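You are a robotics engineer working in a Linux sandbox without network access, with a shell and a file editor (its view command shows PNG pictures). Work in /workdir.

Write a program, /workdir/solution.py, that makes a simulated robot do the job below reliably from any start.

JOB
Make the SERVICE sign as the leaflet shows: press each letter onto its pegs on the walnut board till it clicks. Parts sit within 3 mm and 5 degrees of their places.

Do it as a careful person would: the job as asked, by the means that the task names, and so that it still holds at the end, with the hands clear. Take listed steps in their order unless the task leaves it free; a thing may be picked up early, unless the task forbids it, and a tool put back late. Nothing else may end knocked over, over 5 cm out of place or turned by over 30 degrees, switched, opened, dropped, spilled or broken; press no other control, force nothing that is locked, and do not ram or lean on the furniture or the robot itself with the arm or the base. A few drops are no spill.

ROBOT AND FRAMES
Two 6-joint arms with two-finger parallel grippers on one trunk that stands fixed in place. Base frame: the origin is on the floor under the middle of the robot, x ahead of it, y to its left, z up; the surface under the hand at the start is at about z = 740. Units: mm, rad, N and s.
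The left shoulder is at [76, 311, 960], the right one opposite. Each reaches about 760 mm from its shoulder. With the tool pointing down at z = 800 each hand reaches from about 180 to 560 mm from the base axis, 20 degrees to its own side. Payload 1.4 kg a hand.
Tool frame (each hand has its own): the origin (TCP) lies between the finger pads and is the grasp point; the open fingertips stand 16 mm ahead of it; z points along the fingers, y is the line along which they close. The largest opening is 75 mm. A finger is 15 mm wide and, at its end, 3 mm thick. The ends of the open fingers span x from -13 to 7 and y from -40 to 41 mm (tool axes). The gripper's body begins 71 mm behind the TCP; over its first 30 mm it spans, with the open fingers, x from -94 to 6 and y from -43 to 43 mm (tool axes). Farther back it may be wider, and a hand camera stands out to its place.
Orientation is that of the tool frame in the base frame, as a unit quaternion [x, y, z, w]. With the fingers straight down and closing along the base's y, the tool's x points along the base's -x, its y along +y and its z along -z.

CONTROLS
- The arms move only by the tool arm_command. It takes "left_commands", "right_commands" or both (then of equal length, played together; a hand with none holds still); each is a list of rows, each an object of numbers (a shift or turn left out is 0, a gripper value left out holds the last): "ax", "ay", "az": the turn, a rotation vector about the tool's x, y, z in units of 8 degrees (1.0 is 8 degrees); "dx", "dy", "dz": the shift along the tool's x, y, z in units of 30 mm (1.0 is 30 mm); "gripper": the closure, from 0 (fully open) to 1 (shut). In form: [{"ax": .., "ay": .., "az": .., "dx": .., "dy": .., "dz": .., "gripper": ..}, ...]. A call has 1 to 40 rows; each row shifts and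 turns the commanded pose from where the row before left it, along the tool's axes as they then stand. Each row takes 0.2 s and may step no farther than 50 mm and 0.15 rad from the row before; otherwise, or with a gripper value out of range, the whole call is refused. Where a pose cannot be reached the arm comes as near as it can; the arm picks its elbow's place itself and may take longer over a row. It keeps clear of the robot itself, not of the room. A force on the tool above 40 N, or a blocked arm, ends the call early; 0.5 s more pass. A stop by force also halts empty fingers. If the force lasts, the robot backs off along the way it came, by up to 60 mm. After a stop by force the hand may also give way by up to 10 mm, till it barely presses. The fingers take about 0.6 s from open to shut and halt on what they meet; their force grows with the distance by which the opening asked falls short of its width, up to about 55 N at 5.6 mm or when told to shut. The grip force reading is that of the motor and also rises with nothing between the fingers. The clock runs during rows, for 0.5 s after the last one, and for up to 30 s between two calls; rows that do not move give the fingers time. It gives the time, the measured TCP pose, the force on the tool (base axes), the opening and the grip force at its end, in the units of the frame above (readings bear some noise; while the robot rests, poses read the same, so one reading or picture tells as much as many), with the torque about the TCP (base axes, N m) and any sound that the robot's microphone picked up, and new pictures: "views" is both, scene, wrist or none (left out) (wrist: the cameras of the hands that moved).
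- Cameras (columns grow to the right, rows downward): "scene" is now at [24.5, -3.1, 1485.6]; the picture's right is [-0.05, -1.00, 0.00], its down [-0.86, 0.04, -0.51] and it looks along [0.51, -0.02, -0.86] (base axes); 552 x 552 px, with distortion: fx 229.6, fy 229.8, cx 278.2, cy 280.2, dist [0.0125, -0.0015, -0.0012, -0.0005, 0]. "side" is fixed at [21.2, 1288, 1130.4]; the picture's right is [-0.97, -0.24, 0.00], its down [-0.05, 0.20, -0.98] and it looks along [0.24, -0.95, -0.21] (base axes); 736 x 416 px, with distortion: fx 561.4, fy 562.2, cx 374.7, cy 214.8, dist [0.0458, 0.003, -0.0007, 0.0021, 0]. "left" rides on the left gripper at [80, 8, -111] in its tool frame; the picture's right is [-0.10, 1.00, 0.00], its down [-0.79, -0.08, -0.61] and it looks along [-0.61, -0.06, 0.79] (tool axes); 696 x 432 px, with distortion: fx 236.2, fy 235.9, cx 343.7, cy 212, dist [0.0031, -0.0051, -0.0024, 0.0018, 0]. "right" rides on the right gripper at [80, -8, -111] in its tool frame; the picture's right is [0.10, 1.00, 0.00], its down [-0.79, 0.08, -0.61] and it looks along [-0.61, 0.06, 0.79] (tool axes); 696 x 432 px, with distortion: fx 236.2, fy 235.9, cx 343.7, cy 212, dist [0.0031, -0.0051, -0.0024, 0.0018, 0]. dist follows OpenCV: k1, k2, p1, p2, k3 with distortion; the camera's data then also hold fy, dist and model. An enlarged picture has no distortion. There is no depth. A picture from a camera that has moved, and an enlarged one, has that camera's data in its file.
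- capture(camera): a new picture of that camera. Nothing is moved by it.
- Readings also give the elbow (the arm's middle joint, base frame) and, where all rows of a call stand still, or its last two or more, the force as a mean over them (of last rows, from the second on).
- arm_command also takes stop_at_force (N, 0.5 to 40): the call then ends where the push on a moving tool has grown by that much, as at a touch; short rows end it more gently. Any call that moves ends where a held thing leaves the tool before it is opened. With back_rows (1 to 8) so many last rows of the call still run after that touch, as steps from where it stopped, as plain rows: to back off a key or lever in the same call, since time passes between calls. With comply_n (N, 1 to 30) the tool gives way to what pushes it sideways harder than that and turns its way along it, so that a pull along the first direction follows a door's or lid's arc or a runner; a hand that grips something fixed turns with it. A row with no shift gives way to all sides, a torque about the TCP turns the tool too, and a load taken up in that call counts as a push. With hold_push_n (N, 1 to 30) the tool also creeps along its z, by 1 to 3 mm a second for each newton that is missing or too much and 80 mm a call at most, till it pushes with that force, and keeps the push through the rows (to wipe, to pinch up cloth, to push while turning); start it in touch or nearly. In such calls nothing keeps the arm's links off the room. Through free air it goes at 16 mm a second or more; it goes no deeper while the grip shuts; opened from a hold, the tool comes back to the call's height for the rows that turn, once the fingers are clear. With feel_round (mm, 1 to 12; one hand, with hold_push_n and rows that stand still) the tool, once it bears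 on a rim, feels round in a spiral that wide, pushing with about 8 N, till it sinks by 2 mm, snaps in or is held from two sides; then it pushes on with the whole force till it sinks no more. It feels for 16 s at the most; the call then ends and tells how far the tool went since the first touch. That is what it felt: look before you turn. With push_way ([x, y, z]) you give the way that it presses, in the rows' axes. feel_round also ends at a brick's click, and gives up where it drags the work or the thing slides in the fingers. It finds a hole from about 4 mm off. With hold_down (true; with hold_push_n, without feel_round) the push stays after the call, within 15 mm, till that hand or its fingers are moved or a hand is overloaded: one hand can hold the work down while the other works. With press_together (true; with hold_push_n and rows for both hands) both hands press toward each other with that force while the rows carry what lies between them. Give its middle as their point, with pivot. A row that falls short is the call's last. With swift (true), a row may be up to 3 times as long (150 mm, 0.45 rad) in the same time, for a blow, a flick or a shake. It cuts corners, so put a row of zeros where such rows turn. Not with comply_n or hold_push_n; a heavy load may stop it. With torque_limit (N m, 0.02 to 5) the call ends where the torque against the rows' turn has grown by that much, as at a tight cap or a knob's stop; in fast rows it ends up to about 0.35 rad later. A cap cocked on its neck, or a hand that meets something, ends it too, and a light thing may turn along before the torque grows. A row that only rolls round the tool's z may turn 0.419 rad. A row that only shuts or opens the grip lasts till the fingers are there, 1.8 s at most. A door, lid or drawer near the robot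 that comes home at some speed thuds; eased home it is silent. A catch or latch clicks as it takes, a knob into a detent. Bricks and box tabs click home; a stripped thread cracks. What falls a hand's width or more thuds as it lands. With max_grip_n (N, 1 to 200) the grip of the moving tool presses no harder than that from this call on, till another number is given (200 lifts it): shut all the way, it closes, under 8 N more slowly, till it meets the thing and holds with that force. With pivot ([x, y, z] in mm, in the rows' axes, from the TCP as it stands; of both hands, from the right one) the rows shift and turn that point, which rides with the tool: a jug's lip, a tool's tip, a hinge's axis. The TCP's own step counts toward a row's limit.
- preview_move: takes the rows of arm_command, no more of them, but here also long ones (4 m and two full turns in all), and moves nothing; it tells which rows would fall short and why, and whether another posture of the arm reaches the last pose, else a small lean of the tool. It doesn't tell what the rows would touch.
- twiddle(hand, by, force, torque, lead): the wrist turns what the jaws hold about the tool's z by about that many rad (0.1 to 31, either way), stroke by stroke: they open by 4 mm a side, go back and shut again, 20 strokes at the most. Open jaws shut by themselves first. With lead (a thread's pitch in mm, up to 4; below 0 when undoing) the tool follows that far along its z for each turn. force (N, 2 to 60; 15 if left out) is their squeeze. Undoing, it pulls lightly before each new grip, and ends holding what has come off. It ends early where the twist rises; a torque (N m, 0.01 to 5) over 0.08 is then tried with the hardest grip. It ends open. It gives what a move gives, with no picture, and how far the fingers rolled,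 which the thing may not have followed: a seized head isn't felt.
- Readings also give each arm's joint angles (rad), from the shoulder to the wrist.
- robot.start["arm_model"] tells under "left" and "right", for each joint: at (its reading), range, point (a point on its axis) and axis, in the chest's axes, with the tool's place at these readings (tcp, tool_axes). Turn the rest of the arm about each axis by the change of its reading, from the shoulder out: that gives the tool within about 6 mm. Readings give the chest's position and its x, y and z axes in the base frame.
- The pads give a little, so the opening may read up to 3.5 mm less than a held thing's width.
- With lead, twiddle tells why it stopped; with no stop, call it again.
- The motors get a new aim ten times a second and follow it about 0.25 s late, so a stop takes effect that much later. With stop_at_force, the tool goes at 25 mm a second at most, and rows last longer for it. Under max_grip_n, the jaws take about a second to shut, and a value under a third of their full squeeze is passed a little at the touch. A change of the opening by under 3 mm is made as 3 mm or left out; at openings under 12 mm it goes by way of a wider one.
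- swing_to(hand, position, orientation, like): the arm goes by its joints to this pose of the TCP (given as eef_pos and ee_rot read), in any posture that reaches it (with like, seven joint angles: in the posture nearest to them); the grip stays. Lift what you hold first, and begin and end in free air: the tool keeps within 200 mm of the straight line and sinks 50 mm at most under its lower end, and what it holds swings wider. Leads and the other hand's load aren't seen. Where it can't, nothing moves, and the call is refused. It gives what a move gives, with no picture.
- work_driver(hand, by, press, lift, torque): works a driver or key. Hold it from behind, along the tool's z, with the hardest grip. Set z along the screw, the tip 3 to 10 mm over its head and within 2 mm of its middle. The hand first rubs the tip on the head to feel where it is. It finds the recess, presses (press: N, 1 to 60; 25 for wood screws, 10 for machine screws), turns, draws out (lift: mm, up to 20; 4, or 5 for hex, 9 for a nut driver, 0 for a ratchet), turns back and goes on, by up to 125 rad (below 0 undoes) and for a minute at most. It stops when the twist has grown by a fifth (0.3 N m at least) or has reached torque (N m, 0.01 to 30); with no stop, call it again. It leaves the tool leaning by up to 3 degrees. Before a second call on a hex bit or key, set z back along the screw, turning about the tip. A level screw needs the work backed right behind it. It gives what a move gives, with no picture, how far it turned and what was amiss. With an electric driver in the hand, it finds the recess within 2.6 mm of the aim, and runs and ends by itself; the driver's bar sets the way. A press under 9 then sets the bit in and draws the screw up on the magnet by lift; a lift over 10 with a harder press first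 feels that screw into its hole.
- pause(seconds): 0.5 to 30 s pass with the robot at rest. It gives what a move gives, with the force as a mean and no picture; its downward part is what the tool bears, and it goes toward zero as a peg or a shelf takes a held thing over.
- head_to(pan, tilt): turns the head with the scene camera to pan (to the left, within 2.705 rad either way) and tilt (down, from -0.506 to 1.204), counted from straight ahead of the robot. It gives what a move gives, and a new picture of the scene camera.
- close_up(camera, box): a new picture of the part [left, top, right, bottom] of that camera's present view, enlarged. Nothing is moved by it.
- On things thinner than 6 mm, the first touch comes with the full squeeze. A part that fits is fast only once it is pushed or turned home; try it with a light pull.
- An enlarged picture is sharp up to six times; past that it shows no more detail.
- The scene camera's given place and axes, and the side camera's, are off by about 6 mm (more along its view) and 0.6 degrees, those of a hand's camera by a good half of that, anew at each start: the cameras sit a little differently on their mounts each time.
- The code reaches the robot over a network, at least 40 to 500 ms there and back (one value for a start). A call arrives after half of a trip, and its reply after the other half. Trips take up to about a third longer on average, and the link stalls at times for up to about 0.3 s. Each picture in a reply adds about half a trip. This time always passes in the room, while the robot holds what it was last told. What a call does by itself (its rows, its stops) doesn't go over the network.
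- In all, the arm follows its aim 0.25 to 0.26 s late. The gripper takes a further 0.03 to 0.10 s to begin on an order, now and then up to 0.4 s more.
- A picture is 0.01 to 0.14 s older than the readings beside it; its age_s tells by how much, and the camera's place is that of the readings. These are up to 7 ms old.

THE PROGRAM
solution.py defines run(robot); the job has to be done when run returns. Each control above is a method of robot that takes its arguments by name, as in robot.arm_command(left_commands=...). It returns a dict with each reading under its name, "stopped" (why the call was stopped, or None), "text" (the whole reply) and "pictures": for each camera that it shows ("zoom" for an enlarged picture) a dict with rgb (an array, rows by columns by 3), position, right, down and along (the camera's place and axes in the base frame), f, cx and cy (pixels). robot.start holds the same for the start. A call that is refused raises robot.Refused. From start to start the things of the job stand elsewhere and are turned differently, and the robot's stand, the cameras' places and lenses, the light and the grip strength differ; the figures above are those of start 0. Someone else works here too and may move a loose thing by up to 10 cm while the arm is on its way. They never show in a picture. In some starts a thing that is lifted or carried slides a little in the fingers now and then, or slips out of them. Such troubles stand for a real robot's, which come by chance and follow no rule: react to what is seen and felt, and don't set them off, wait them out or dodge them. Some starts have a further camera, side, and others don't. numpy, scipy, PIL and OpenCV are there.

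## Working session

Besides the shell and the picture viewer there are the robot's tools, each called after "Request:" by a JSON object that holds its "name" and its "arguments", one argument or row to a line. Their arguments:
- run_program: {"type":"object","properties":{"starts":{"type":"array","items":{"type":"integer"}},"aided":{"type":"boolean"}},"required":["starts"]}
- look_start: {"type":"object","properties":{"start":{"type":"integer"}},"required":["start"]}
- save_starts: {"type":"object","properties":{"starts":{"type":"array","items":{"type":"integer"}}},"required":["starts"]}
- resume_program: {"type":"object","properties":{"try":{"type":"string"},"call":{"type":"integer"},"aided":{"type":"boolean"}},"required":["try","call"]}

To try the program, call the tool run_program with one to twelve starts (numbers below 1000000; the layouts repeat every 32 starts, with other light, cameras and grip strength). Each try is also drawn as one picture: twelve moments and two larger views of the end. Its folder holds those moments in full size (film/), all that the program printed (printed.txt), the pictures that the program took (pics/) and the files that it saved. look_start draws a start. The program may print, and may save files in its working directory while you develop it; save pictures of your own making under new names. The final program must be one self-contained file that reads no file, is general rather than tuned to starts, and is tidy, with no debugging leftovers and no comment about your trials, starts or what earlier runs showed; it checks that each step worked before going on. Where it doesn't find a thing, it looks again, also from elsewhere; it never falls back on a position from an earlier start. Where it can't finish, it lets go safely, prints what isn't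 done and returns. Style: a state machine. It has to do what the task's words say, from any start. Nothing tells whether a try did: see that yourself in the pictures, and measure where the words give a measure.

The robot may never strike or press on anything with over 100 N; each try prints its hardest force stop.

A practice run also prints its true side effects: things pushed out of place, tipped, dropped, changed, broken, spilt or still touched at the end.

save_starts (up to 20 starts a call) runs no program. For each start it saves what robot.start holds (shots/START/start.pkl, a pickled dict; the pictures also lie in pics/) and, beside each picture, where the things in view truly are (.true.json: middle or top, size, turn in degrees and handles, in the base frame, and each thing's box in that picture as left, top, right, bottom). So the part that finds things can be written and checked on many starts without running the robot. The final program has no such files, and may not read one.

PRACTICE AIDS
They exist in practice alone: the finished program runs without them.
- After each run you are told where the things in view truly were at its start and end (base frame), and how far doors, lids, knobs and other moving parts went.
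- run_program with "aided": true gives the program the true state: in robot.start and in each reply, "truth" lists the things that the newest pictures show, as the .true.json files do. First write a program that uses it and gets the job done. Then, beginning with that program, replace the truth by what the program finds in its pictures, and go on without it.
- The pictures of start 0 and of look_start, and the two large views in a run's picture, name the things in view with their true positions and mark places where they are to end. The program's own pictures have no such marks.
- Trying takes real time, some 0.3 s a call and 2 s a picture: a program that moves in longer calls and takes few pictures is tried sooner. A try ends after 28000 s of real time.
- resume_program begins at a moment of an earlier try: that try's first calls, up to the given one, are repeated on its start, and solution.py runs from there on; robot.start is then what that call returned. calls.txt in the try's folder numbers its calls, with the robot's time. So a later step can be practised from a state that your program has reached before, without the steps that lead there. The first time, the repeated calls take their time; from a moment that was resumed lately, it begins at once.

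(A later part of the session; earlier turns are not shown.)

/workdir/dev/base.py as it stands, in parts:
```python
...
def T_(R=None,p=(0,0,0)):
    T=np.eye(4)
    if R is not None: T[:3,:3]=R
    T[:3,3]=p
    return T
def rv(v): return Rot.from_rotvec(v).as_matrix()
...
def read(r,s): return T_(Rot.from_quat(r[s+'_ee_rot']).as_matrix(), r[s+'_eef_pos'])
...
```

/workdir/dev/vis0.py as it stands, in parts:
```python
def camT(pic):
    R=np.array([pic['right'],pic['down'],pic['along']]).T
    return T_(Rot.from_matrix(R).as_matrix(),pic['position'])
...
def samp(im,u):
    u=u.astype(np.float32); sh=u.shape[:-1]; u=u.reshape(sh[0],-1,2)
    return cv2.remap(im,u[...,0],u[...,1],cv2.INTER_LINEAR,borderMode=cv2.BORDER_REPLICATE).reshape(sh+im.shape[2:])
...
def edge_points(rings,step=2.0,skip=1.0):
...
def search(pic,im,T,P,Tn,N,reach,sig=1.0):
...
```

View /workdir/start0/pics/000_scene.png

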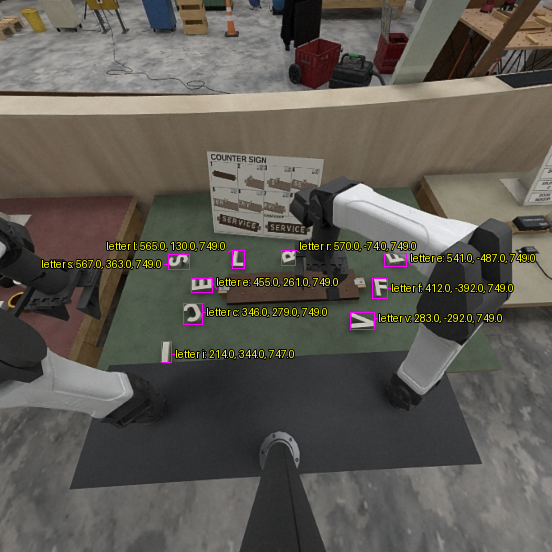

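```bash
cd /workdir; cat shots/0/pics/*scene.true.json | head -c 2500; echo; cat dev/board_ba.py; cat dev/mont.py
```

```text
{"time_s": 0.0, "things": [{"name": "letter s", "centre": [567.0, 363.0, 749.0], "size": [48.0, 72.0, 19.0], "yaw": -164.0, "tilt": 0, "foot_top_z": [740.0, 759.0], "box": [168, 254, 189, 269]}, {"name": "letter e", "centre": [455.0, 261.0, 749.0], "size": [44.0, 72.0, 19.0], "yaw": 5.0, "tilt": 0, "foot_top_z": [740.0, 759.0], "box": [191, 278, 212, 292]}, {"name": "letter r", "centre": [570.0, -74.0, 749.0], "size": [49.0, 72.0, 19.0], "yaw": 17.0, "tilt": 0, "foot_top_z": [740.0, 759.0], "box": [281, 250, 295, 265]}, {"name": "letter v", "centre": [283.0, -292.0, 749.0], "size": [54.0, 72.0, 19.0], "yaw": -13.0, "tilt": 0, "foot_top_z": [740.0, 759.0], "box": [350, 312, 374, 329]}, {"name": "letter i", "centre": [214.0, 344.0, 747.0], "size": [14.0, 72.0, 19.0], "yaw": -93.0, "tilt": 90, "foot_top_z": [740.0, 754.0], "box": [161, 341, 171, 362]}, {"name": "letter c", "centre": [346.0, 279.0, 749.0], "size": [48.0, 72.0, 19.0], "yaw": 119.0, "tilt": 0, "foot_top_z": [740.0, 759.0], "box": [183, 303, 202, 324]}, {"name": "letter e", "centre": [541.0, -487.0, 749.0], "size": [44.0, 72.0, 19.0], "yaw": 8.0, "tilt": 0, "foot_top_z": [740.0, 759.0], "box": [384, 253, 406, 266]}, {"name": "letter f", "centre": [412.0, -392.0, 749.0], "size": [44.0, 72.0, 19.0], "yaw": -96.0, "tilt": 0, "foot_top_z": [740.0, 759.0], "box": [372, 278, 387, 298]}, {"name": "letter l", "centre": [565.0, 130.0, 749.0], "size": [42.0, 72.0, 19.0], "yaw": -95.0, "tilt": 0, "foot_top_z": [740.0, 759.0], "box": [232, 250, 244, 268]}]}
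for f in ('base','vis0'): exec(open(f'dev/{f}.py').read())
from scipy.optimize import least_squares
D=[]
for f in ('data0.pkl',): D+=pickle.load(open(f,'rb'))
px=np.array([53.6,53.6,102.2,129.5,163.7,163.7,233,268.3,302.3,302.3,333.7,351.8,399,426.7])-235
py=np.array([29,-29,29,-29,27,-27,27,27,20.5,-20.5,0,-29,29,-29.])
PEG=np.c_[px,py,0*px+3.3]
B0=T_(rv([0,0,-np.pi/2]),(436.5,160-235,758))
def chans(p):
    im=cv2.GaussianBlur(p['rgb'].astype(np.float32),(0,0),.7); L=np.log(im+6)
    return L[...,0]-L[...,1],L[...,1]-L[...,2],L.mean(2)
def blobs(p):
    rg,gb,_=chans(p)
    m=(gb>0.52).astype(np.uint8)
    n,lab,st,ce=cv2.connectedComponentsWithStats(m)
    h,w=m.shape; out=[]
    for i in range(1,n):
        x,y,a,b,A=st[i]
        if A<5 or A>2500 or x<3 or y<3 or x+a>w-3 or y+b>h-3 or A<0.55*a*b: continue
        sub=np.clip((gb[y-2:y+b+2,x-2:x+a+2]-.35)/.3,0,1); Y,X=np.mgrid[y-2:y+b+2,x-2:x+a+2]
        out.append(((X*sub).sum()/sub.sum(),(Y*sub).sum()/sub.sum(),sub.sum()))
    return np.array(out)
V=[]
for i,(cam,t,p,r) in enumerate(D):
    if t!='board' or i in (55,57): continue
    if 'dist' not in p and cam!='scene': T=V[-1]['T'] if V[-1]['i']==i-1 else None
    else: T=inv(camT(p))@B0
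    if T is None: continue
    b=blobs(p)
    u=pix(p,app(T,PEG)); best=(0,)
    sc=p['f']/app(T,PEG)[:,2].mean()
    for a in np.radians(np.arange(-8,9,2)):
      Ta=T@T_(rv([0,0,a])); u=pix(p,app(Ta,PEG))
      for j in range(14):
        for k in range(len(b)):
            s=b[k,:2]-u[j]
            if np.linalg.norm(s)>35*sc: continue
            d=np.linalg.norm((u+s)[:,None]-b[None,:,:2],axis=2); v=np.exp(-(d.min(1)/(4*sc))**2).sum()
            if v>best[0]: best=(v,d,Ta)
    d=best[1]; T=best[2]
    for tol in (5,4,2,1):
        j=np.where(d.min(1)<tol*sc+.5)[0]; k=d.argmin(1)[j]
        x=least_squares(lambda x:np.r_[(pix(p,app(T@T_(rv(x[3:]),x[:3]),PEG[j]))-b[k,:2]).ravel(),x[3:]*10,x[:3]*.01],np.zeros(6),loss='soft_l1').x
        T=T@T_(rv(x[3:]),x[:3]); d=np.linalg.norm(pix(p,app(T,PEG))[:,None]-b[None,:,:2],axis=2)
    V.append(dict(i=i,p=p,T=T,j=j,u=b[k,:2],r=r,cam=cam)); print(i,cam,len(j),d.min(1)[j].mean().round(2),end=' | ')
dims=np.array([-233.5,233.5,-60,60,18.])
def edges(dims,T):
    x0,x1,y0,y1,h=dims; c=inv(T)[:3,3]; E=[]
    for k,(a,b,n) in enumerate([((x0,y0),(x0,y1),(-1,0)),((x1,y0),(x1,y1),(1,0)),((x0,y0),(x1,y0),(0,-1)),((x0,y1),(x1,y1),(0,1))]):
        a,b,n=np.r_[a,0.],np.r_[b,0.],np.r_[n,0.]
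        t=np.linspace(.03,.97,100 if k>1 else 30); 
        if k<2: t=t[np.abs(t-.5)>.3]
        P=a+np.outer(t,b-a); Tn=np.tile((b-a)/np.linalg.norm(b-a),(len(P),1)); N=np.tile(n,(len(P),1))
        vis=(c-a)@n/np.linalg.norm(c-P,axis=1)
        E.append((P,Tn,N,'rg',vis<-.02)); E.append((P,Tn,N,'l',vis>.15)); E.append((P-[0,0,h],Tn,N,'rg',vis>.15))
    return E
for it in range(3):
    for v in V:
        rg,gb,l=chans(v['p']); v['E']=[]
        for P,Tn,N,c,ok in edges(dims,v['T']):
            u,n,d,b=search(v['p'],rg if c=='rg' else l,v['T'],P,Tn,N,(6,3,2)[it])
            ok=ok&(b>.035)&(app(v['T'],P)[:,2]>30); v['E'].append((ok,(u+n*d[:,None])[ok],n[ok]))
    def unpack(x):
        pg=np.c_[x[:28].reshape(14,2),np.full(14,x[28])]; return pg,x[29:34],x[34:].reshape(-1,6)
    def res(x):
        pg,dm,X=unpack(x); R=[[100*(pg[0,1]-pg[1,1]-58),100*(dm[0]+dm[1]),100*(dm[2]+dm[3])]]
        for v,e in zip(V,X):
            T=v['T']@T_(rv(e[3:]),e[:3])
            R.append(2*(pix(v['p'],app(T,pg[v['j']]))-v['u']).ravel())
            for (P,*_),(ok,u,n) in zip(edges(dm,T),v['E']): R.append(.5*((pix(v['p'],app(T,P[ok]))-u)*n).sum(1))
        return np.concatenate(R)
    x0=np.r_[PEG[:,:2].ravel(),PEG[0,2],dims,np.zeros(6*len(V))]
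    xx,fun=gn(res,x0,iters=3,nfix=3)
    PEG,dims,X=unpack(xx)
    for v,e in zip(V,X): v['T']=v['T']@T_(rv(e[3:]),e[:3])
    print('\n',np.median(np.abs(fun)),dims); print(PEG.T)
for v in V:
    A=camT(v['p'])@v['T']
    print(v['i'],v['cam'],A[:3,3],np.degrees(lg(A[:3,:3]@B0[:3,:3].T)),inv(v['T'])[:3,3],np.abs(pix(v['p'],app(v['T'],PEG[v['j']]))-v['u']).mean().round(2))
pickle.dump((V,PEG,dims),open('ba0.pkl','wb'))
import sys,cv2,numpy as np,glob
def mont(files,out,cols=2,scale=1.0,gain=1.0,label=True):
    ims=[]
    for f in files:
        im=cv2.imread(f)
        if scale!=1: im=cv2.resize(im,None,fx=scale,fy=scale,interpolation=cv2.INTER_AREA if scale<1 else cv2.INTER_CUBIC)
        im=np.clip(im*gain,0,255).astype(np.uint8)
        if label: cv2.putText(im,f.split('/')[-1][:-4],(4,14),0,0.45,(0,255,255),1)
        ims.append(im)
    h=max(i.shape[0] for i in ims);w=max(i.shape[1] for i in ims)
    rows=(len(ims)+cols-1)//cols
    M=np.zeros((rows*h,cols*w,3),np.uint8)
    for k,im in enumerate(ims):
        M[k//cols*h:k//cols*h+im.shape[0],k%cols*w:k%cols*w+im.shape[1]]=im
    cv2.imwrite(out,M)
if __name__=='__main__':
    out,cols,scale=sys.argv[1],int(sys.argv[2]),float(sys.argv[3])
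    mont(sys.argv[4:],out,cols,scale)
```

```bash
cd /workdir; cat > /tmp/a.py <<'E'
for f in ('base','vis0'): exec(open(f'dev/{f}.py').read())
import glob
ims=[]
for f in sorted(glob.glob('runs/011_*/data.pkl')):
    D=pickle.load(open(f,'rb'))[2:]
    print(f,[(d[1]['name'][-1],int(d[2]['f'])) for d in D])
    for d in D[::2]: ims.append(cv2.resize(d[2]['rgb'][...,::-1],None,fx=.5,fy=.5,interpolation=cv2.INTER_AREA))
while len(ims)%4: ims.append(ims[0]*0)
cv2.imwrite('view/a.png',np.vstack([np.hstack(ims[i:i+4]) for i in range(0,len(ims),4)]))
E
python3 /tmp/a.py
```

```text
runs/011_start1/data.pkl []
runs/011_start10/data.pkl [('c', 690), ('c', 594), ('c', 767), ('c', 615), ('r', 541), ('r', 581), ('r', 587), ('r', 608)]
runs/011_start13/data.pkl [('c', 591), ('c', 745), ('c', 642), ('c', 558)]
runs/011_start14/data.pkl [('s', 615), ('s', 564), ('s', 676), ('s', 690), ('r', 565), ('r', 681), ('r', 612), ('r', 558)]
runs/011_start22/data.pkl [('c', 594), ('c', 558), ('c', 646), ('c', 729)]
runs/011_start3/data.pkl [('s', 651), ('s', 580), ('s', 709), ('s', 646), ('c', 535), ('c', 594), ('c', 587), ('c', 581)]
runs/011_start4/data.pkl []
runs/011_start9/data.pkl [('s', 574), ('s', 699), ('s', 615), ('s', 555), ('c', 584), ('c', 561), ('c', 647), ('c', 739), ('r', 584), ('r', 558), ('r', 634), ('r', 729)]
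```

View /workdir/view/a.png

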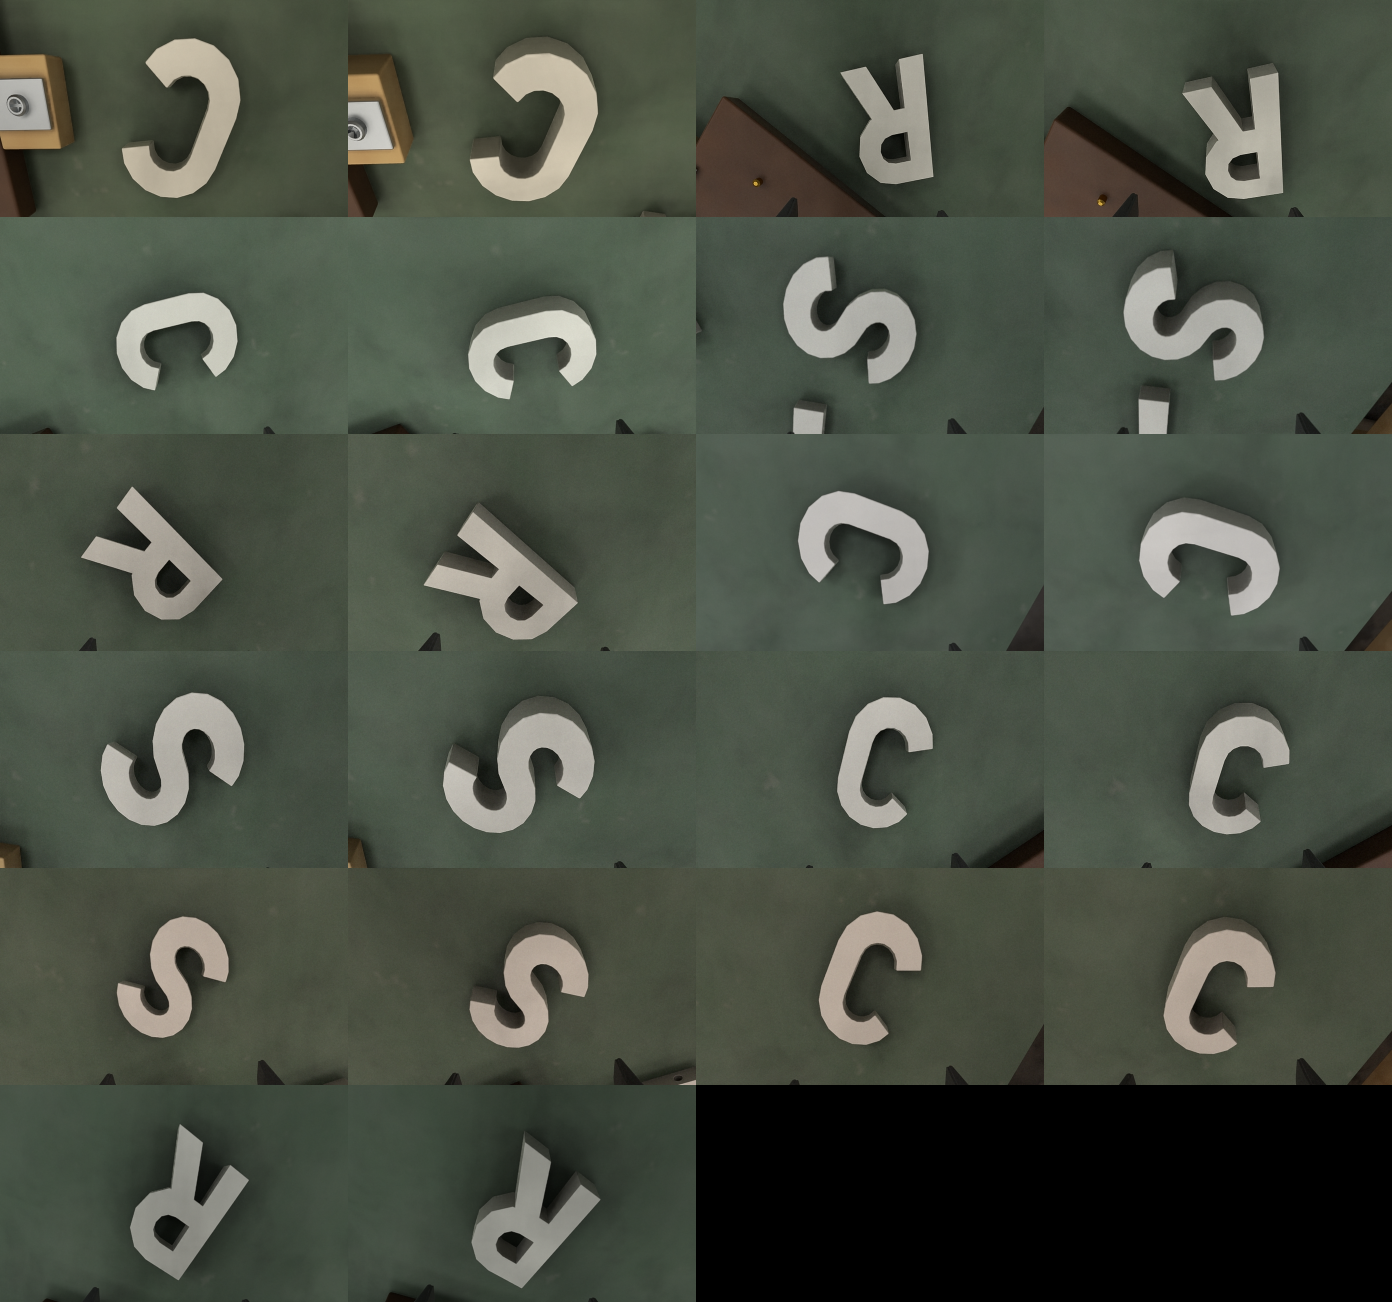

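```bash
cd /workdir; cat > dev/shape_ba.py <<'E'
for f in ('base','vis0','shapes0'): exec(open(f'dev/{f}.py').read())
import glob
V={'s':[],'c':[],'r':[]}
def gray(p): return cv2.cvtColor(p['rgb'],cv2.COLOR_RGB2GRAY).astype(np.float32)
def model(rings,step=1.0,skip=.8):
    P,Tn,I=edge_points(rings,step,skip); z=np.zeros((len(P),1))
    return np.c_[P,z],np.c_[Tn,z],np.c_[Tn[:,1],-Tn[:,0],z],I
def fit(p,im,T,rings,reaches=(14,8,5,3,2)):
    P,Tn,N,_=model(rings)
    for reach in reaches:
        u,n,d,b=search(p,im,T,P,Tn,N,reach); ok=b>3
        J=jac(p,T,P[ok],n[ok]); r=d[ok]; x=np.zeros(6)
        pri=np.diag([0,0,.02,3,3,0]) if reach>4 else np.diag([0,0,.001,.1,.1,0])
        for k in range(10):
            w=1/(1+((r-J@x)/(reach/5))**2)
            x=np.linalg.solve(J.T@(J*w[:,None])+pri*np.diag([1,1,1,1e3,1e3,1]),J.T@(w*r))
        T=T@T_(rv(x[3:]),x[:3])
    return T,np.median(np.abs(r-J@x))
def rect(p,im,T,res=10,half=42):
    g=np.arange(-half*res,half*res+1)/res; X,Y=np.meshgrid(g,-g)
    return samp(im,pix(p,app(T,np.stack([X,Y,0*X],-1))))
def mask(rings,res,half):
    m=np.zeros((2*half*res+1,)*2,np.uint8)
    cv2.fillPoly(m,[np.round((np.array(r)*[1,-1]+half)*res*8).astype(np.int32) for r in rings],255,cv2.LINE_AA,3); return m.astype(np.float32)
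for f in sorted(glob.glob('runs/011_*/data.pkl')):
    for cam,t,p,r in pickle.load(open(f,'rb'))[2:]:
        k=t['name'][-1]; im=gray(p); best=(-1,)
        for a in range(-9,10,3):
            T=inv(camT(p))@T_(rv([0,0,np.radians(t['yaw']+a)]),(*t['centre'][:2],759))
            c=cv2.matchTemplate(rect(p,im,T,1,65),mask(SH[k],1,42),cv2.TM_CCOEFF_NORMED)
            j=np.unravel_index(c.argmax(),c.shape)
            if c.max()>best[0]: best=(c.max(),T@T_(None,(j[1]-23,23-j[0],0)))
        T,e=fit(p,im,best[1],SH[k]); V[k].append(dict(p=p,im=im,T=T,t=t,r=r,cam=cam)); print(k,round(best[0],2),round(e,2),end=' | ')
out=[]
for k in V:
    A=np.mean([(lambda a:a/np.percentile(a,85))(rect(v['p'],v['im'],v['T'])) for v in V[k]],0)
    A=cv2.cvtColor(np.clip(A*220,0,255).astype(np.uint8),cv2.COLOR_GRAY2BGR)
    for r in SH[k]:
        for x,y in r: cv2.circle(A,(int(round((x+42)*10)),int(round((42-y)*10))),2,(0,0,255),-1)
    out.append(A[20:-20,130:-130])
cv2.imwrite('view/a.png',np.hstack(out))
pickle.dump(V,open('shapeV.pkl','wb'))
E
python3 dev/shape_ba.py
```

```text
c 0.91 0.41 | c 0.92 0.44 | c 0.91 0.57 | c 0.91 0.49 | r 0.9 0.16 | r 0.93 0.16 | r 0.9 0.11 | r 0.94 0.16 | c 0.88 0.29 | c 0.88 0.47 | c 0.89 0.43 | c 0.87 0.45 | s 0.94 0.38 | s 0.88 0.33 | s 0.85 0.34 | s 0.85 0.44 | r 0.9 0.24 | r 0.81 0.14 | r 0.85 0.14 | r 0.91 0.16 | c 0.9 0.34 | c 0.9 0.41 | c 0.91 0.51 | c 0.9 0.59 | s 0.91 0.4 | s 0.94 0.3 | s 0.92 0.39 | s 0.93 0.42 | c 0.89 0.37 | c 0.92 0.45 | c 0.92 0.46 | c 0.92 0.4 | s 0.91 0.33 | s 0.9 0.37 | s 0.91 0.31 | s 0.89 0.32 | c 0.91 0.39 | c 0.89 0.49 | c 0.9 0.47 | c 0.9 0.5 | r 0.86 0.1 | r 0.89 0.19 | r 0.9 0.17 | r 0.91 0.18 | 
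```

View /workdir/view/a.png

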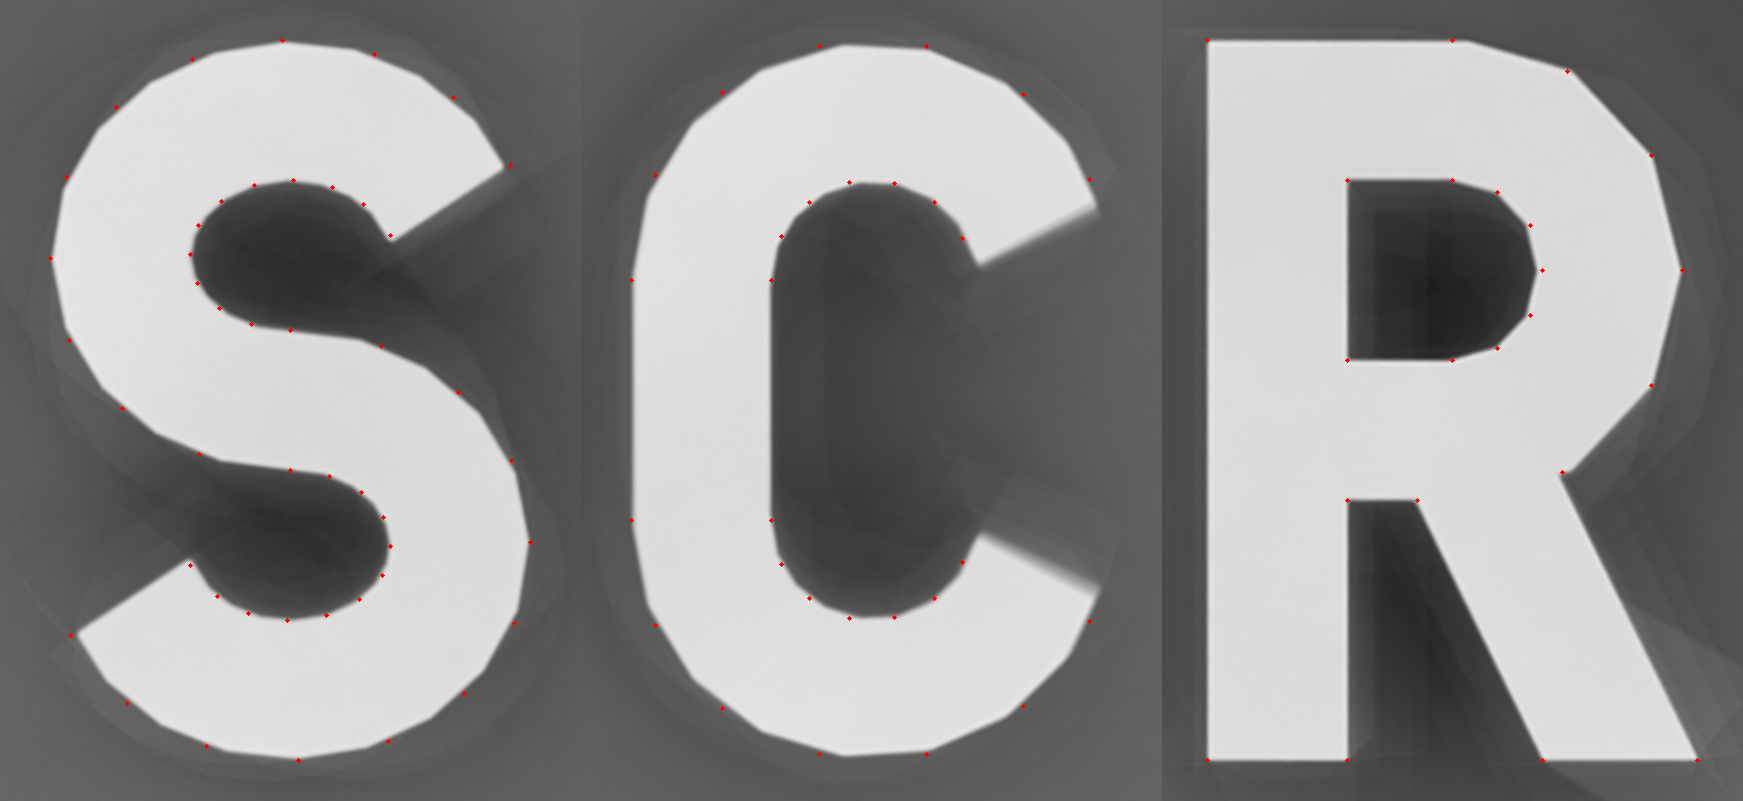

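```bash
cd /workdir; cat > dev/shape_ba2.py <<'E'
for f in ('base','vis0','shapes0'): exec(open(f'dev/{f}.py').read())
V=pickle.load(open('shapeV.pkl','rb'))
def stroke(c,mitre=True):
    c=np.array(c,float); d=np.diff(c,axis=0); d/=np.linalg.norm(d,axis=1)[:,None]
    t=np.vstack([d[0],d[:-1]+d[1:],d[-1]]); t/=np.linalg.norm(t,axis=1)[:,None]
    n=np.c_[t[:,1],-t[:,0]]*7
    return c+n,c-n
so=np.array([(21.5,23.3),(18.4,28.1),(13.1,32.4),(6.5,35.1),(-.6,35.9),(-7.6,34.7),(-14.1,31.7),(-19.3,27.1),(-22.7,20.9),(-23.8,14.1),(-22.4,7.2),(-18.8,1.2),(-13.5,-3.3),(-7,-6.1)])
def inner(o,last):
    c=np.vstack([o,last]); d=np.diff(c,axis=0); d/=np.linalg.norm(d,axis=1)[:,None]
    t=np.vstack([d[0],d[:-1]+d[1:]]); t/=np.linalg.norm(t,axis=1)[:,None]
    return o-np.c_[t[:,1],-t[:,0]]*14
si=inner(so,(0,-7))
co=np.array([(22.6,19.3),(19.7,25.7),(13.5,31.7),(5.5,35.2),(-2.9,35.5),(-11,33),(-17.8,27.8),(-22.3,20.2),(-23.9,12)])
ci=inner(co,(-23.9,0))
def build(k,x):
    x=x.reshape(-1,2)
    if k=='s':
        h=np.vstack([-x[14:][::-1],-x[:14]]); return [np.vstack([x[:14],-x[14:][::-1],-x[:14],x[14:][::-1]])]
    if k=='c': return [x]
    return [x[:13],x[13:]]
m=lambda p:(p*[1,-1])[::-1]
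X={'s':np.vstack([so,si]),'c':np.vstack([co,m(co),m(ci)[::-1],ci[::-1]]),
'r':np.array([(-24.5,-36),(-10.5,-36),(-10.5,-10),(-3.5,-10),(9,-36),(24.5,-36),(10.8,-7.4),(12,-7),(19.9,1.5),(22.9,13),(19.9,24.5),(12,32.9),(1.4,36),(-24.5,36)][:6]+[(11,-7.5),(19.9,1.5),(22.9,13),(19.9,24.5),(12,32.9),(1.4,36),(-24.5,36)]+[(-10.5,4),(-10.5,22),(0,22),(4.3,20.7),(7.3,17.5),(8.4,13),(7.3,8.5),(4.3,5.3),(0,4)])}
OUT={}
for k in 'scr':
    x=X[k].ravel().astype(float); VV=V[k]; rings=build(k,x)
    ia=[];ib=[];tt=[];o=0
    for r in rings:
        for i in range(len(r)):
            L=np.linalg.norm(r[(i+1)%len(r)]-r[i]); sk=min(.8,L/4); n=max(2,int((L-2*sk)/1.))
            for t in sk+(np.arange(n)+.5)/n*(L-2*sk): ia.append(o+i);ib.append(o+(i+1)%len(r));tt.append(t/L)
        o+=len(r)
    tt=np.array(tt)[:,None]
    def model(x):
        W=np.vstack(build(k,x)); P=W[ia]*(1-tt)+W[ib]*tt; Tn=W[ib]-W[ia]; Tn/=np.linalg.norm(Tn,axis=1)[:,None]; z=0*tt
        return np.c_[P,z],np.c_[Tn,z],np.c_[Tn[:,1],-Tn[:,0],z]
    nx=len(x); x00=x.copy()
    for it,reach in enumerate((4,3,2,2,1,1)):
        P,Tn,N=model(x)
        for v in VV:
            u,n,d,b=search(v['p'],v['im'],v['T'],P,Tn,N,reach,.7); ok=b>5; v['E']=(ok,(u+n*d[:,None])[ok],n[ok])
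        def res(y):
            P=model(y[:nx])[0]; W=np.vstack(build(k,y[:nx])); R=[(y[:nx]-x00)*.3,[100*(np.ptp(W[:,1])-72)*(k=='r')]]
            for v,e in zip(VV,y[nx:].reshape(-1,6)):
                ok,u,n=v['E']; R.append(((pix(v['p'],app(v['T']@T_(rv(e[3:]),e[:3]),P[ok]))-u)*n).sum(1))
            return np.concatenate(R)
        y,r=gn(res,np.r_[x,np.zeros(6*len(VV))],iters=2,nfix=nx+1); x=y[:nx]
        for v,e in zip(VV,y[nx:].reshape(-1,6)): v['T']=v['T']@T_(rv(e[3:]),e[:3])
    print(k,np.median(np.abs(r[nx+1:]))); W=x.reshape(-1,2); print(W.T)
    if k=='s': print('centre',((W[:14]+W[14:])/2).T,np.linalg.norm(W[:14]-W[14:],axis=1))
    if k=='c': print('centre',((W[:18]+W[18:][::-1])/2).T,np.linalg.norm(W[:18]-W[18:][::-1],axis=1))
    OUT[k]=build(k,x)
pickle.dump((OUT,V),open('shape_out.pkl','wb'))
E
time python3 dev/shape_ba2.py
```

```text
s 0.06711509792233651
[[ 21.57  18.48  13.01   6.47  -0.65  -7.63 -14.08 -19.34 -22.78 -23.93 -22.56 -18.9  -13.53  -7.06  10.04   8.13   6.05   3.04  -0.25  -3.58  -6.46  -8.46  -9.62  -9.95  -9.53  -8.3   -6.21  -3.35]
 [ 23.17  27.94  32.31  34.97  35.76  34.66  31.69  27.02  20.98  14.09   7.26   1.27  -3.25  -6.03  15.66  18.62  20.29  21.5   21.87  21.38  20.07  18.29  16.29  14.32  12.35  10.33   8.62   7.39]]
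centre [[ 15.8   13.31   9.53   4.76  -0.45  -5.6  -10.27 -13.9  -16.2  -16.94 -16.04 -13.6   -9.87  -5.21]
 [ 19.42  23.28  26.3   28.23  28.81  28.02  25.88  22.65  18.64  14.21   9.8    5.8    2.69   0.68]] [13.76 13.93 13.9  13.91 13.89 13.88 13.9  13.95 13.97 13.99 13.99 13.95 13.94 13.92]
c 0.0567891143216635
[[ 22.93  19.76  13.51   5.6   -3.04 -11.22 -17.99 -22.49 -23.93 -23.92 -22.49 -17.99 -11.18  -2.99   5.6   13.52  19.79  22.94  10.66   8.62   5.94   2.49  -1.33  -4.83  -7.65  -9.51 -10.26 -10.26
   -9.51  -7.69  -4.76  -1.16   2.52   5.91   8.63  10.65]
 [ 19.21  25.73  31.59  34.91  35.32  32.75  27.52  20.21  12.45 -12.51 -20.19 -27.47 -32.74 -35.31 -34.91 -31.59 -25.7  -19.22 -13.24 -17.54 -20.02 -21.44 -21.57 -20.41 -18.24 -15.27 -11.17  11.18
   15.23  18.21  20.49  21.59  21.39  19.98  17.53  13.23]]
centre [[ 16.79  14.2    9.71   4.06  -2.1   -7.99 -12.84 -16.   -17.1  -17.09 -16.   -12.82  -8.01  -2.16   4.05   9.73  14.21  16.8 ]
 [ 16.22  21.63  25.78  28.15  28.46  26.62  22.86  17.72  11.82 -11.84 -17.73 -22.85 -26.58 -28.44 -28.17 -25.81 -21.62 -16.23]] [13.66 13.83 13.88 13.86 13.86 13.86 13.89 13.9  13.73 13.72 13.88 13.86 13.87 13.84 13.83 13.83 13.83 13.66]
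r 0.05070051730578924
[[-24.32 -10.39 -10.4   -3.73   9.    24.5   10.9   19.97  22.84  19.99  11.89   1.6  -24.42 -10.42 -10.44  -0.37   4.4    7.35   8.41   7.31   4.39  -0.35]
 [-35.98 -35.98  -9.99  -9.97 -35.95 -35.94  -8.06   1.52  12.96  24.45  33.09  36.02  35.99   3.98  22.08  22.1   20.78  17.6   12.96   8.43   5.33   3.99]]
real	0m5.169s
user	0m8.623s
sys	0m0.292s
```

```bash
cd /workdir; python3 - <<'E'
import pickle,numpy as np
np.set_printoptions(precision=3,suppress=True,linewidth=200)
s=pickle.load(open('shots/0/start.pkl','rb'))
print([k for k in s]); print(s['text'][:1500])
for k in ('left','right'):
    m=s['arm_model'][k]
    for a in m: print(k,a); print(np.array(m[a]))
for i in range(32):
    s=pickle.load(open(f'shots/{i}/start.pkl','rb')); print(i,s['chest position'],np.array(s['chest axes'])[0],s['head pan, tilt'],s['left_eef_pos'],s['right_eef_pos'],round(s['pictures']['scene']['f']),'side' in s['pictures'])
E
cat dev/../runs/011_start9/calls.txt | head -20
```

```text
['stopped', 'text', 't', 'left_eef_pos', 'left_ee_rot', 'left_contact_force', 'left_torque', 'left_opening', 'left_grasp_force', 'left_joint angles', 'left_elbow', 'right_eef_pos', 'right_ee_rot', 'right_contact_force', 'right_torque', 'right_opening', 'right_grasp_force', 'right_joint angles', 'right_elbow', 'chest position', 'chest axes', 'head pan, tilt', 'pictures', 'arm_model']
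t: 0.0
left_eef_pos: [257.2, 469.5, 964.2]
left_ee_rot: [-0.001, 1.0, 0.007, 0.001]
left_contact_force: [-0.3, -0.4, -0.5]
left_torque: [-0.01, 0.03, -0.01]
left_opening: 74.9
left_grasp_force: 0.0
left_joint angles: [-0.607, 0.08, 0.0, 1.805, 1.248, 1.581, -0.606]
left_elbow: [94.1, 323.0, 1222.9]
right_eef_pos: [312.3, -115.1, 964.5]
right_ee_rot: [-0.003, 1.0, 0.003, -0.001]
right_contact_force: [0.6, -0.3, -0.4]
right_torque: [-0.04, -0.01, 0.01]
right_opening: 74.9
right_grasp_force: 0.0
right_joint angles: [0.555, 0.295, 0.0, 1.546, 1.297, 1.564, 0.552]
right_elbow: [142.0, -249.0, 1213.0]
chest position: [0.0, -0.1, 960.1]
chest axes: [[1.0, 0.0, 0.0], [0.0, 1.0, 0.0], [0.0, 0.0, 1.0]]
head pan, tilt: [-0.045, 1.031]
left at
[-0.607  0.08   0.     1.806  1.247  1.581 -0.605]
left range
[[-2.583  3.019]
 [-1.536  2.059]
 [ 0.     0.   ]
 [ 0.035  3.054]
 [-1.536  1.536]
 [ 0.035  3.107]
 [-2.059  2.059]]
left point
[[ 60.  300.  -40.9]
 [ 76.4 311.4   0. ]
 [ 76.4 311.4   0. ]
 [ 93.8 323.5 263.1]
 [300.4 466.9 244.3]
 [333.4 489.9 170.6]
 [301.  467.8 135. ]]
left axis
[[ 0.     0.    -1.   ]
 [-0.57   0.821  0.   ]
 [ 0.     0.     0.   ]
 [-0.57   0.821  0.   ]
 [-0.57   0.821  0.   ]
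 [ 0.821  0.57   0.009]
 [-0.001 -0.014  1.   ]]
left slides
[False False False False False False False]
left tcp
[257.1 469.5   4. ]
left tool_axes
[[-1.    -0.002 -0.001]
 [-0.002  1.     0.014]
 [ 0.001  0.014 -1.   ]]
right at
[0.555 0.295 0.    1.547 1.297 1.564 0.551]
right range
[[-2.583  3.019]
 [-1.536  2.059]
 [ 0.     0.   ]
 [ 0.035  3.054]
 [-1.536  1.536]
 [ 0.035  3.107]
 [-2.059  2.059]]
right point
[[  60.  -300.   -40.9]
 [  77.  -289.4    0. ]
 [  77.  -289.4    0. ]
 [ 142.3 -248.9  252.6]
 [ 356.5 -116.   244.6]
 [ 390.2  -95.1  170.7]
 [ 356.6 -115.7  135.3]]
right axis
[[ 0.     0.     1.   ]
 [-0.527  0.85   0.   ]
 [ 0.     0.     0.   ]
 [-0.527  0.85   0.   ]
 [-0.527  0.85   0.   ]
 [-0.85  -0.527 -0.002]
 [-0.001  0.007 -1.   ]]
right slides
[False False False False False False False]
right tcp
[ 312.4 -115.     4.4]
right tool_axes
[[-1.    -0.004  0.001]
 [-0.004  1.     0.007]
 [-0.001  0.007 -1.   ]]
0 [0.0, -0.1, 960.1] [1. 0. 0.] [-0.045, 1.031] [257.2, 469.5, 964.2] [312.3, -115.1, 964.5] 230 True
1 [-0.1, -0.1, 960.0] [1. 0. 0.] [-0.201, 0.963] [315.1, 347.7, 960.1] [248.3, -352.2, 983.6] 285 True
2 [-0.1, -0.0, 959.9] [1. 0. 0.] [-0.009, 1.136] [280.1, 438.0, 958.8] [242.5, -490.1, 1016.6] 259 True
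3 [-0.1, 0.0, 960.1] [1. 0. 0.] [0.079, 1.045] [309.2, 122.5, 964.4] [260.2, -462.1, 962.1] 252 True
4 [-0.1, 0.1, 959.9] [1. 0. 0.] [-0.206, 1.021] [318.9, 100.1, 964.4] [300.4, -144.0, 1015.8] 228 True
5 [-0.0, 0.1, 959.9] [1. 0. 0.] [-0.183, 1.079] [312.4, 114.8, 964.5] [262.7, -465.0, 999.8] 205 True
6 [-0.2, -0.1, 960.1] [1. 0. 0.] [-0.04, 1.094] [271.3, 448.4, 1020.3] [304.0, -136.9, 989.5] 237 True
7 [0.1, 0.2, 959.9] [1. 0. 0.] [0.038, 1.066] [252.4, 476.0, 1017.8] [271.1, -448.3, 986.1] 282 True
8 [0.1, -0.2, 960.0] [1. 0. 0.] [-0.22, 1.157] [302.7, 388.4, 962.7] [197.8, -520.4, 964.7] 253 True
9 [-0.0, -0.0, 959.9] [1. 0. 0.] [0.061, 0.993] [272.5, 447.5, 963.1] [305.5, -133.3, 964.4] 270 True
10 [0.1, 0.1, 960.1] [1. 0. 0.] [0.079, 1.021] [301.0, 147.1, 1016.2] [302.7, -141.1, 1016.3] 208 True
11 [0.0, -0.1, 959.9] [1. 0. 0.] [-0.119, 0.97] [258.2, 79.9, 1021.8] [252.1, -476.2, 1010.4] 268 True
12 [-0.1, 0.0, 960.0] [1. 0. 0.] [0.213, 1.084] [311.6, 120.7, 995.7] [248.8, -477.7, 1020.4] 277 True
13 [-0.1, 0.1, 960.0] [1. 0. 0.] [-0.157, 0.941] [297.9, 399.9, 961.4] [210.5, -517.5, 992.2] 236 True
14 [0.1, -0.0, 960.0] [1. 0. 0.] [-0.087, 0.937] [257.0, 463.6, 1023.5] [264.1, -458.9, 964.5] 236 True
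15 [0.1, 0.0, 959.9] [1. 0. 0.] [-0.211, 1.038] [288.1, 417.9, 961.3] [326.3, -221.8, 964.5] 226 True
16 [0.0, -0.0, 960.0] [1. 0. 0.] [-0.119, 1.063] [247.1, 481.3, 993.0] [275.9, -443.1, 1001.9] 215 True
17 [-0.1, -0.1, 960.0] [1. 0. 0.] [0.178, 1.117] [299.4, 148.4, 1024.7] [269.9, -452.2, 962.3] 219 True
18 [-0.1, -0.0, 959.9] [1. 0. 0.] [-0.068, 0.981] [280.2, 434.5, 963.0] [302.0, -142.0, 964.6] 216 True
19 [0.1, -0.1, 960.1] [1. 0. 0.] [0.133, 1.182] [286.5, 171.6, 1002.3] [277.1, -442.2, 962.9] 224 True
20 [-0.0, 0.1, 960.0] [1. 0. 0.] [-0.094, 0.991] [308.1, 131.6, 964.4] [245.2, -481.6, 1023.9] 216 True
21 [-0.1, -0.1, 959.9] [1. 0. 0.] [0.126, 1.201] [238.9, 487.3, 985.8] [282.5, -434.1, 1004.9] 205 True
22 [-0.1, -0.0, 960.0] [1. 0. 0.] [-0.133, 1.014] [267.4, 460.4, 963.9] [259.0, -465.3, 964.5] 222 True
23 [-0.0, 0.0, 960.0] [1. 0. 0.] [0.094, 1.044] [314.5, 240.1, 1006.7] [282.0, -428.7, 960.7] 261 True
24 [-0.0, 0.1, 959.9] [1. 0. 0.] [0.058, 1.056] [272.7, 447.5, 1016.5] [330.6, -214.1, 988.3] 248 True
25 [-0.0, 0.2, 960.0] [1. 0. 0.] [-0.049, 1.194] [275.0, 445.4, 962.5] [340.5, -197.7, 964.2] 229 True
26 [-0.2, 0.2, 960.0] [1. 0. 0.] [0.056, 1.011] [328.0, 214.2, 990.3] [280.6, -433.0, 961.9] 251 True
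27 [0.1, 0.2, 959.8] [1. 0. 0.] [-0.206, 0.925] [271.9, 451.5, 984.5] [253.7, -478.7, 963.8] 239 True
28 [0.0, -0.0, 959.9] [1. 0. 0.] [-0.024, 0.99] [309.3, 124.5, 964.4] [256.5, -471.6, 963.6] 240 True
29 [0.0, -0.1, 960.0] [1. 0. 0.] [-0.199, 0.956] [288.9, 422.0, 996.9] [227.3, -499.0, 963.7] 233 True
30 [0.1, 0.0, 960.1] [1. 0. 0.] [0.007, 1.045] [281.0, 433.7, 998.6] [239.4, -486.8, 1007.0] 268 True
31 [0.1, -0.0, 960.0] [1. 0. 0.] [-0.147, 1.155] [284.4, 430.6, 962.3] [292.5, -160.7, 994.9] 283 True
1 2.4 s arm_command
2 5.4 s arm_command
3 5.5 s close_up
4 5.6 s close_up
5 8.1 s arm_command
6 8.2 s close_up
7 12.8 s arm_command
8 12.9 s close_up
9 17.4 s arm_command
10 17.5 s close_up
11 22.0 s arm_command
12 22.1 s close_up
13 26.6 s arm_command
14 26.7 s close_up
15 31.2 s arm_command
16 31.3 s close_up
17 35.8 s arm_command
18 35.9 s close_up
19 40.4 s arm_command
20 40.5 s close_up
```

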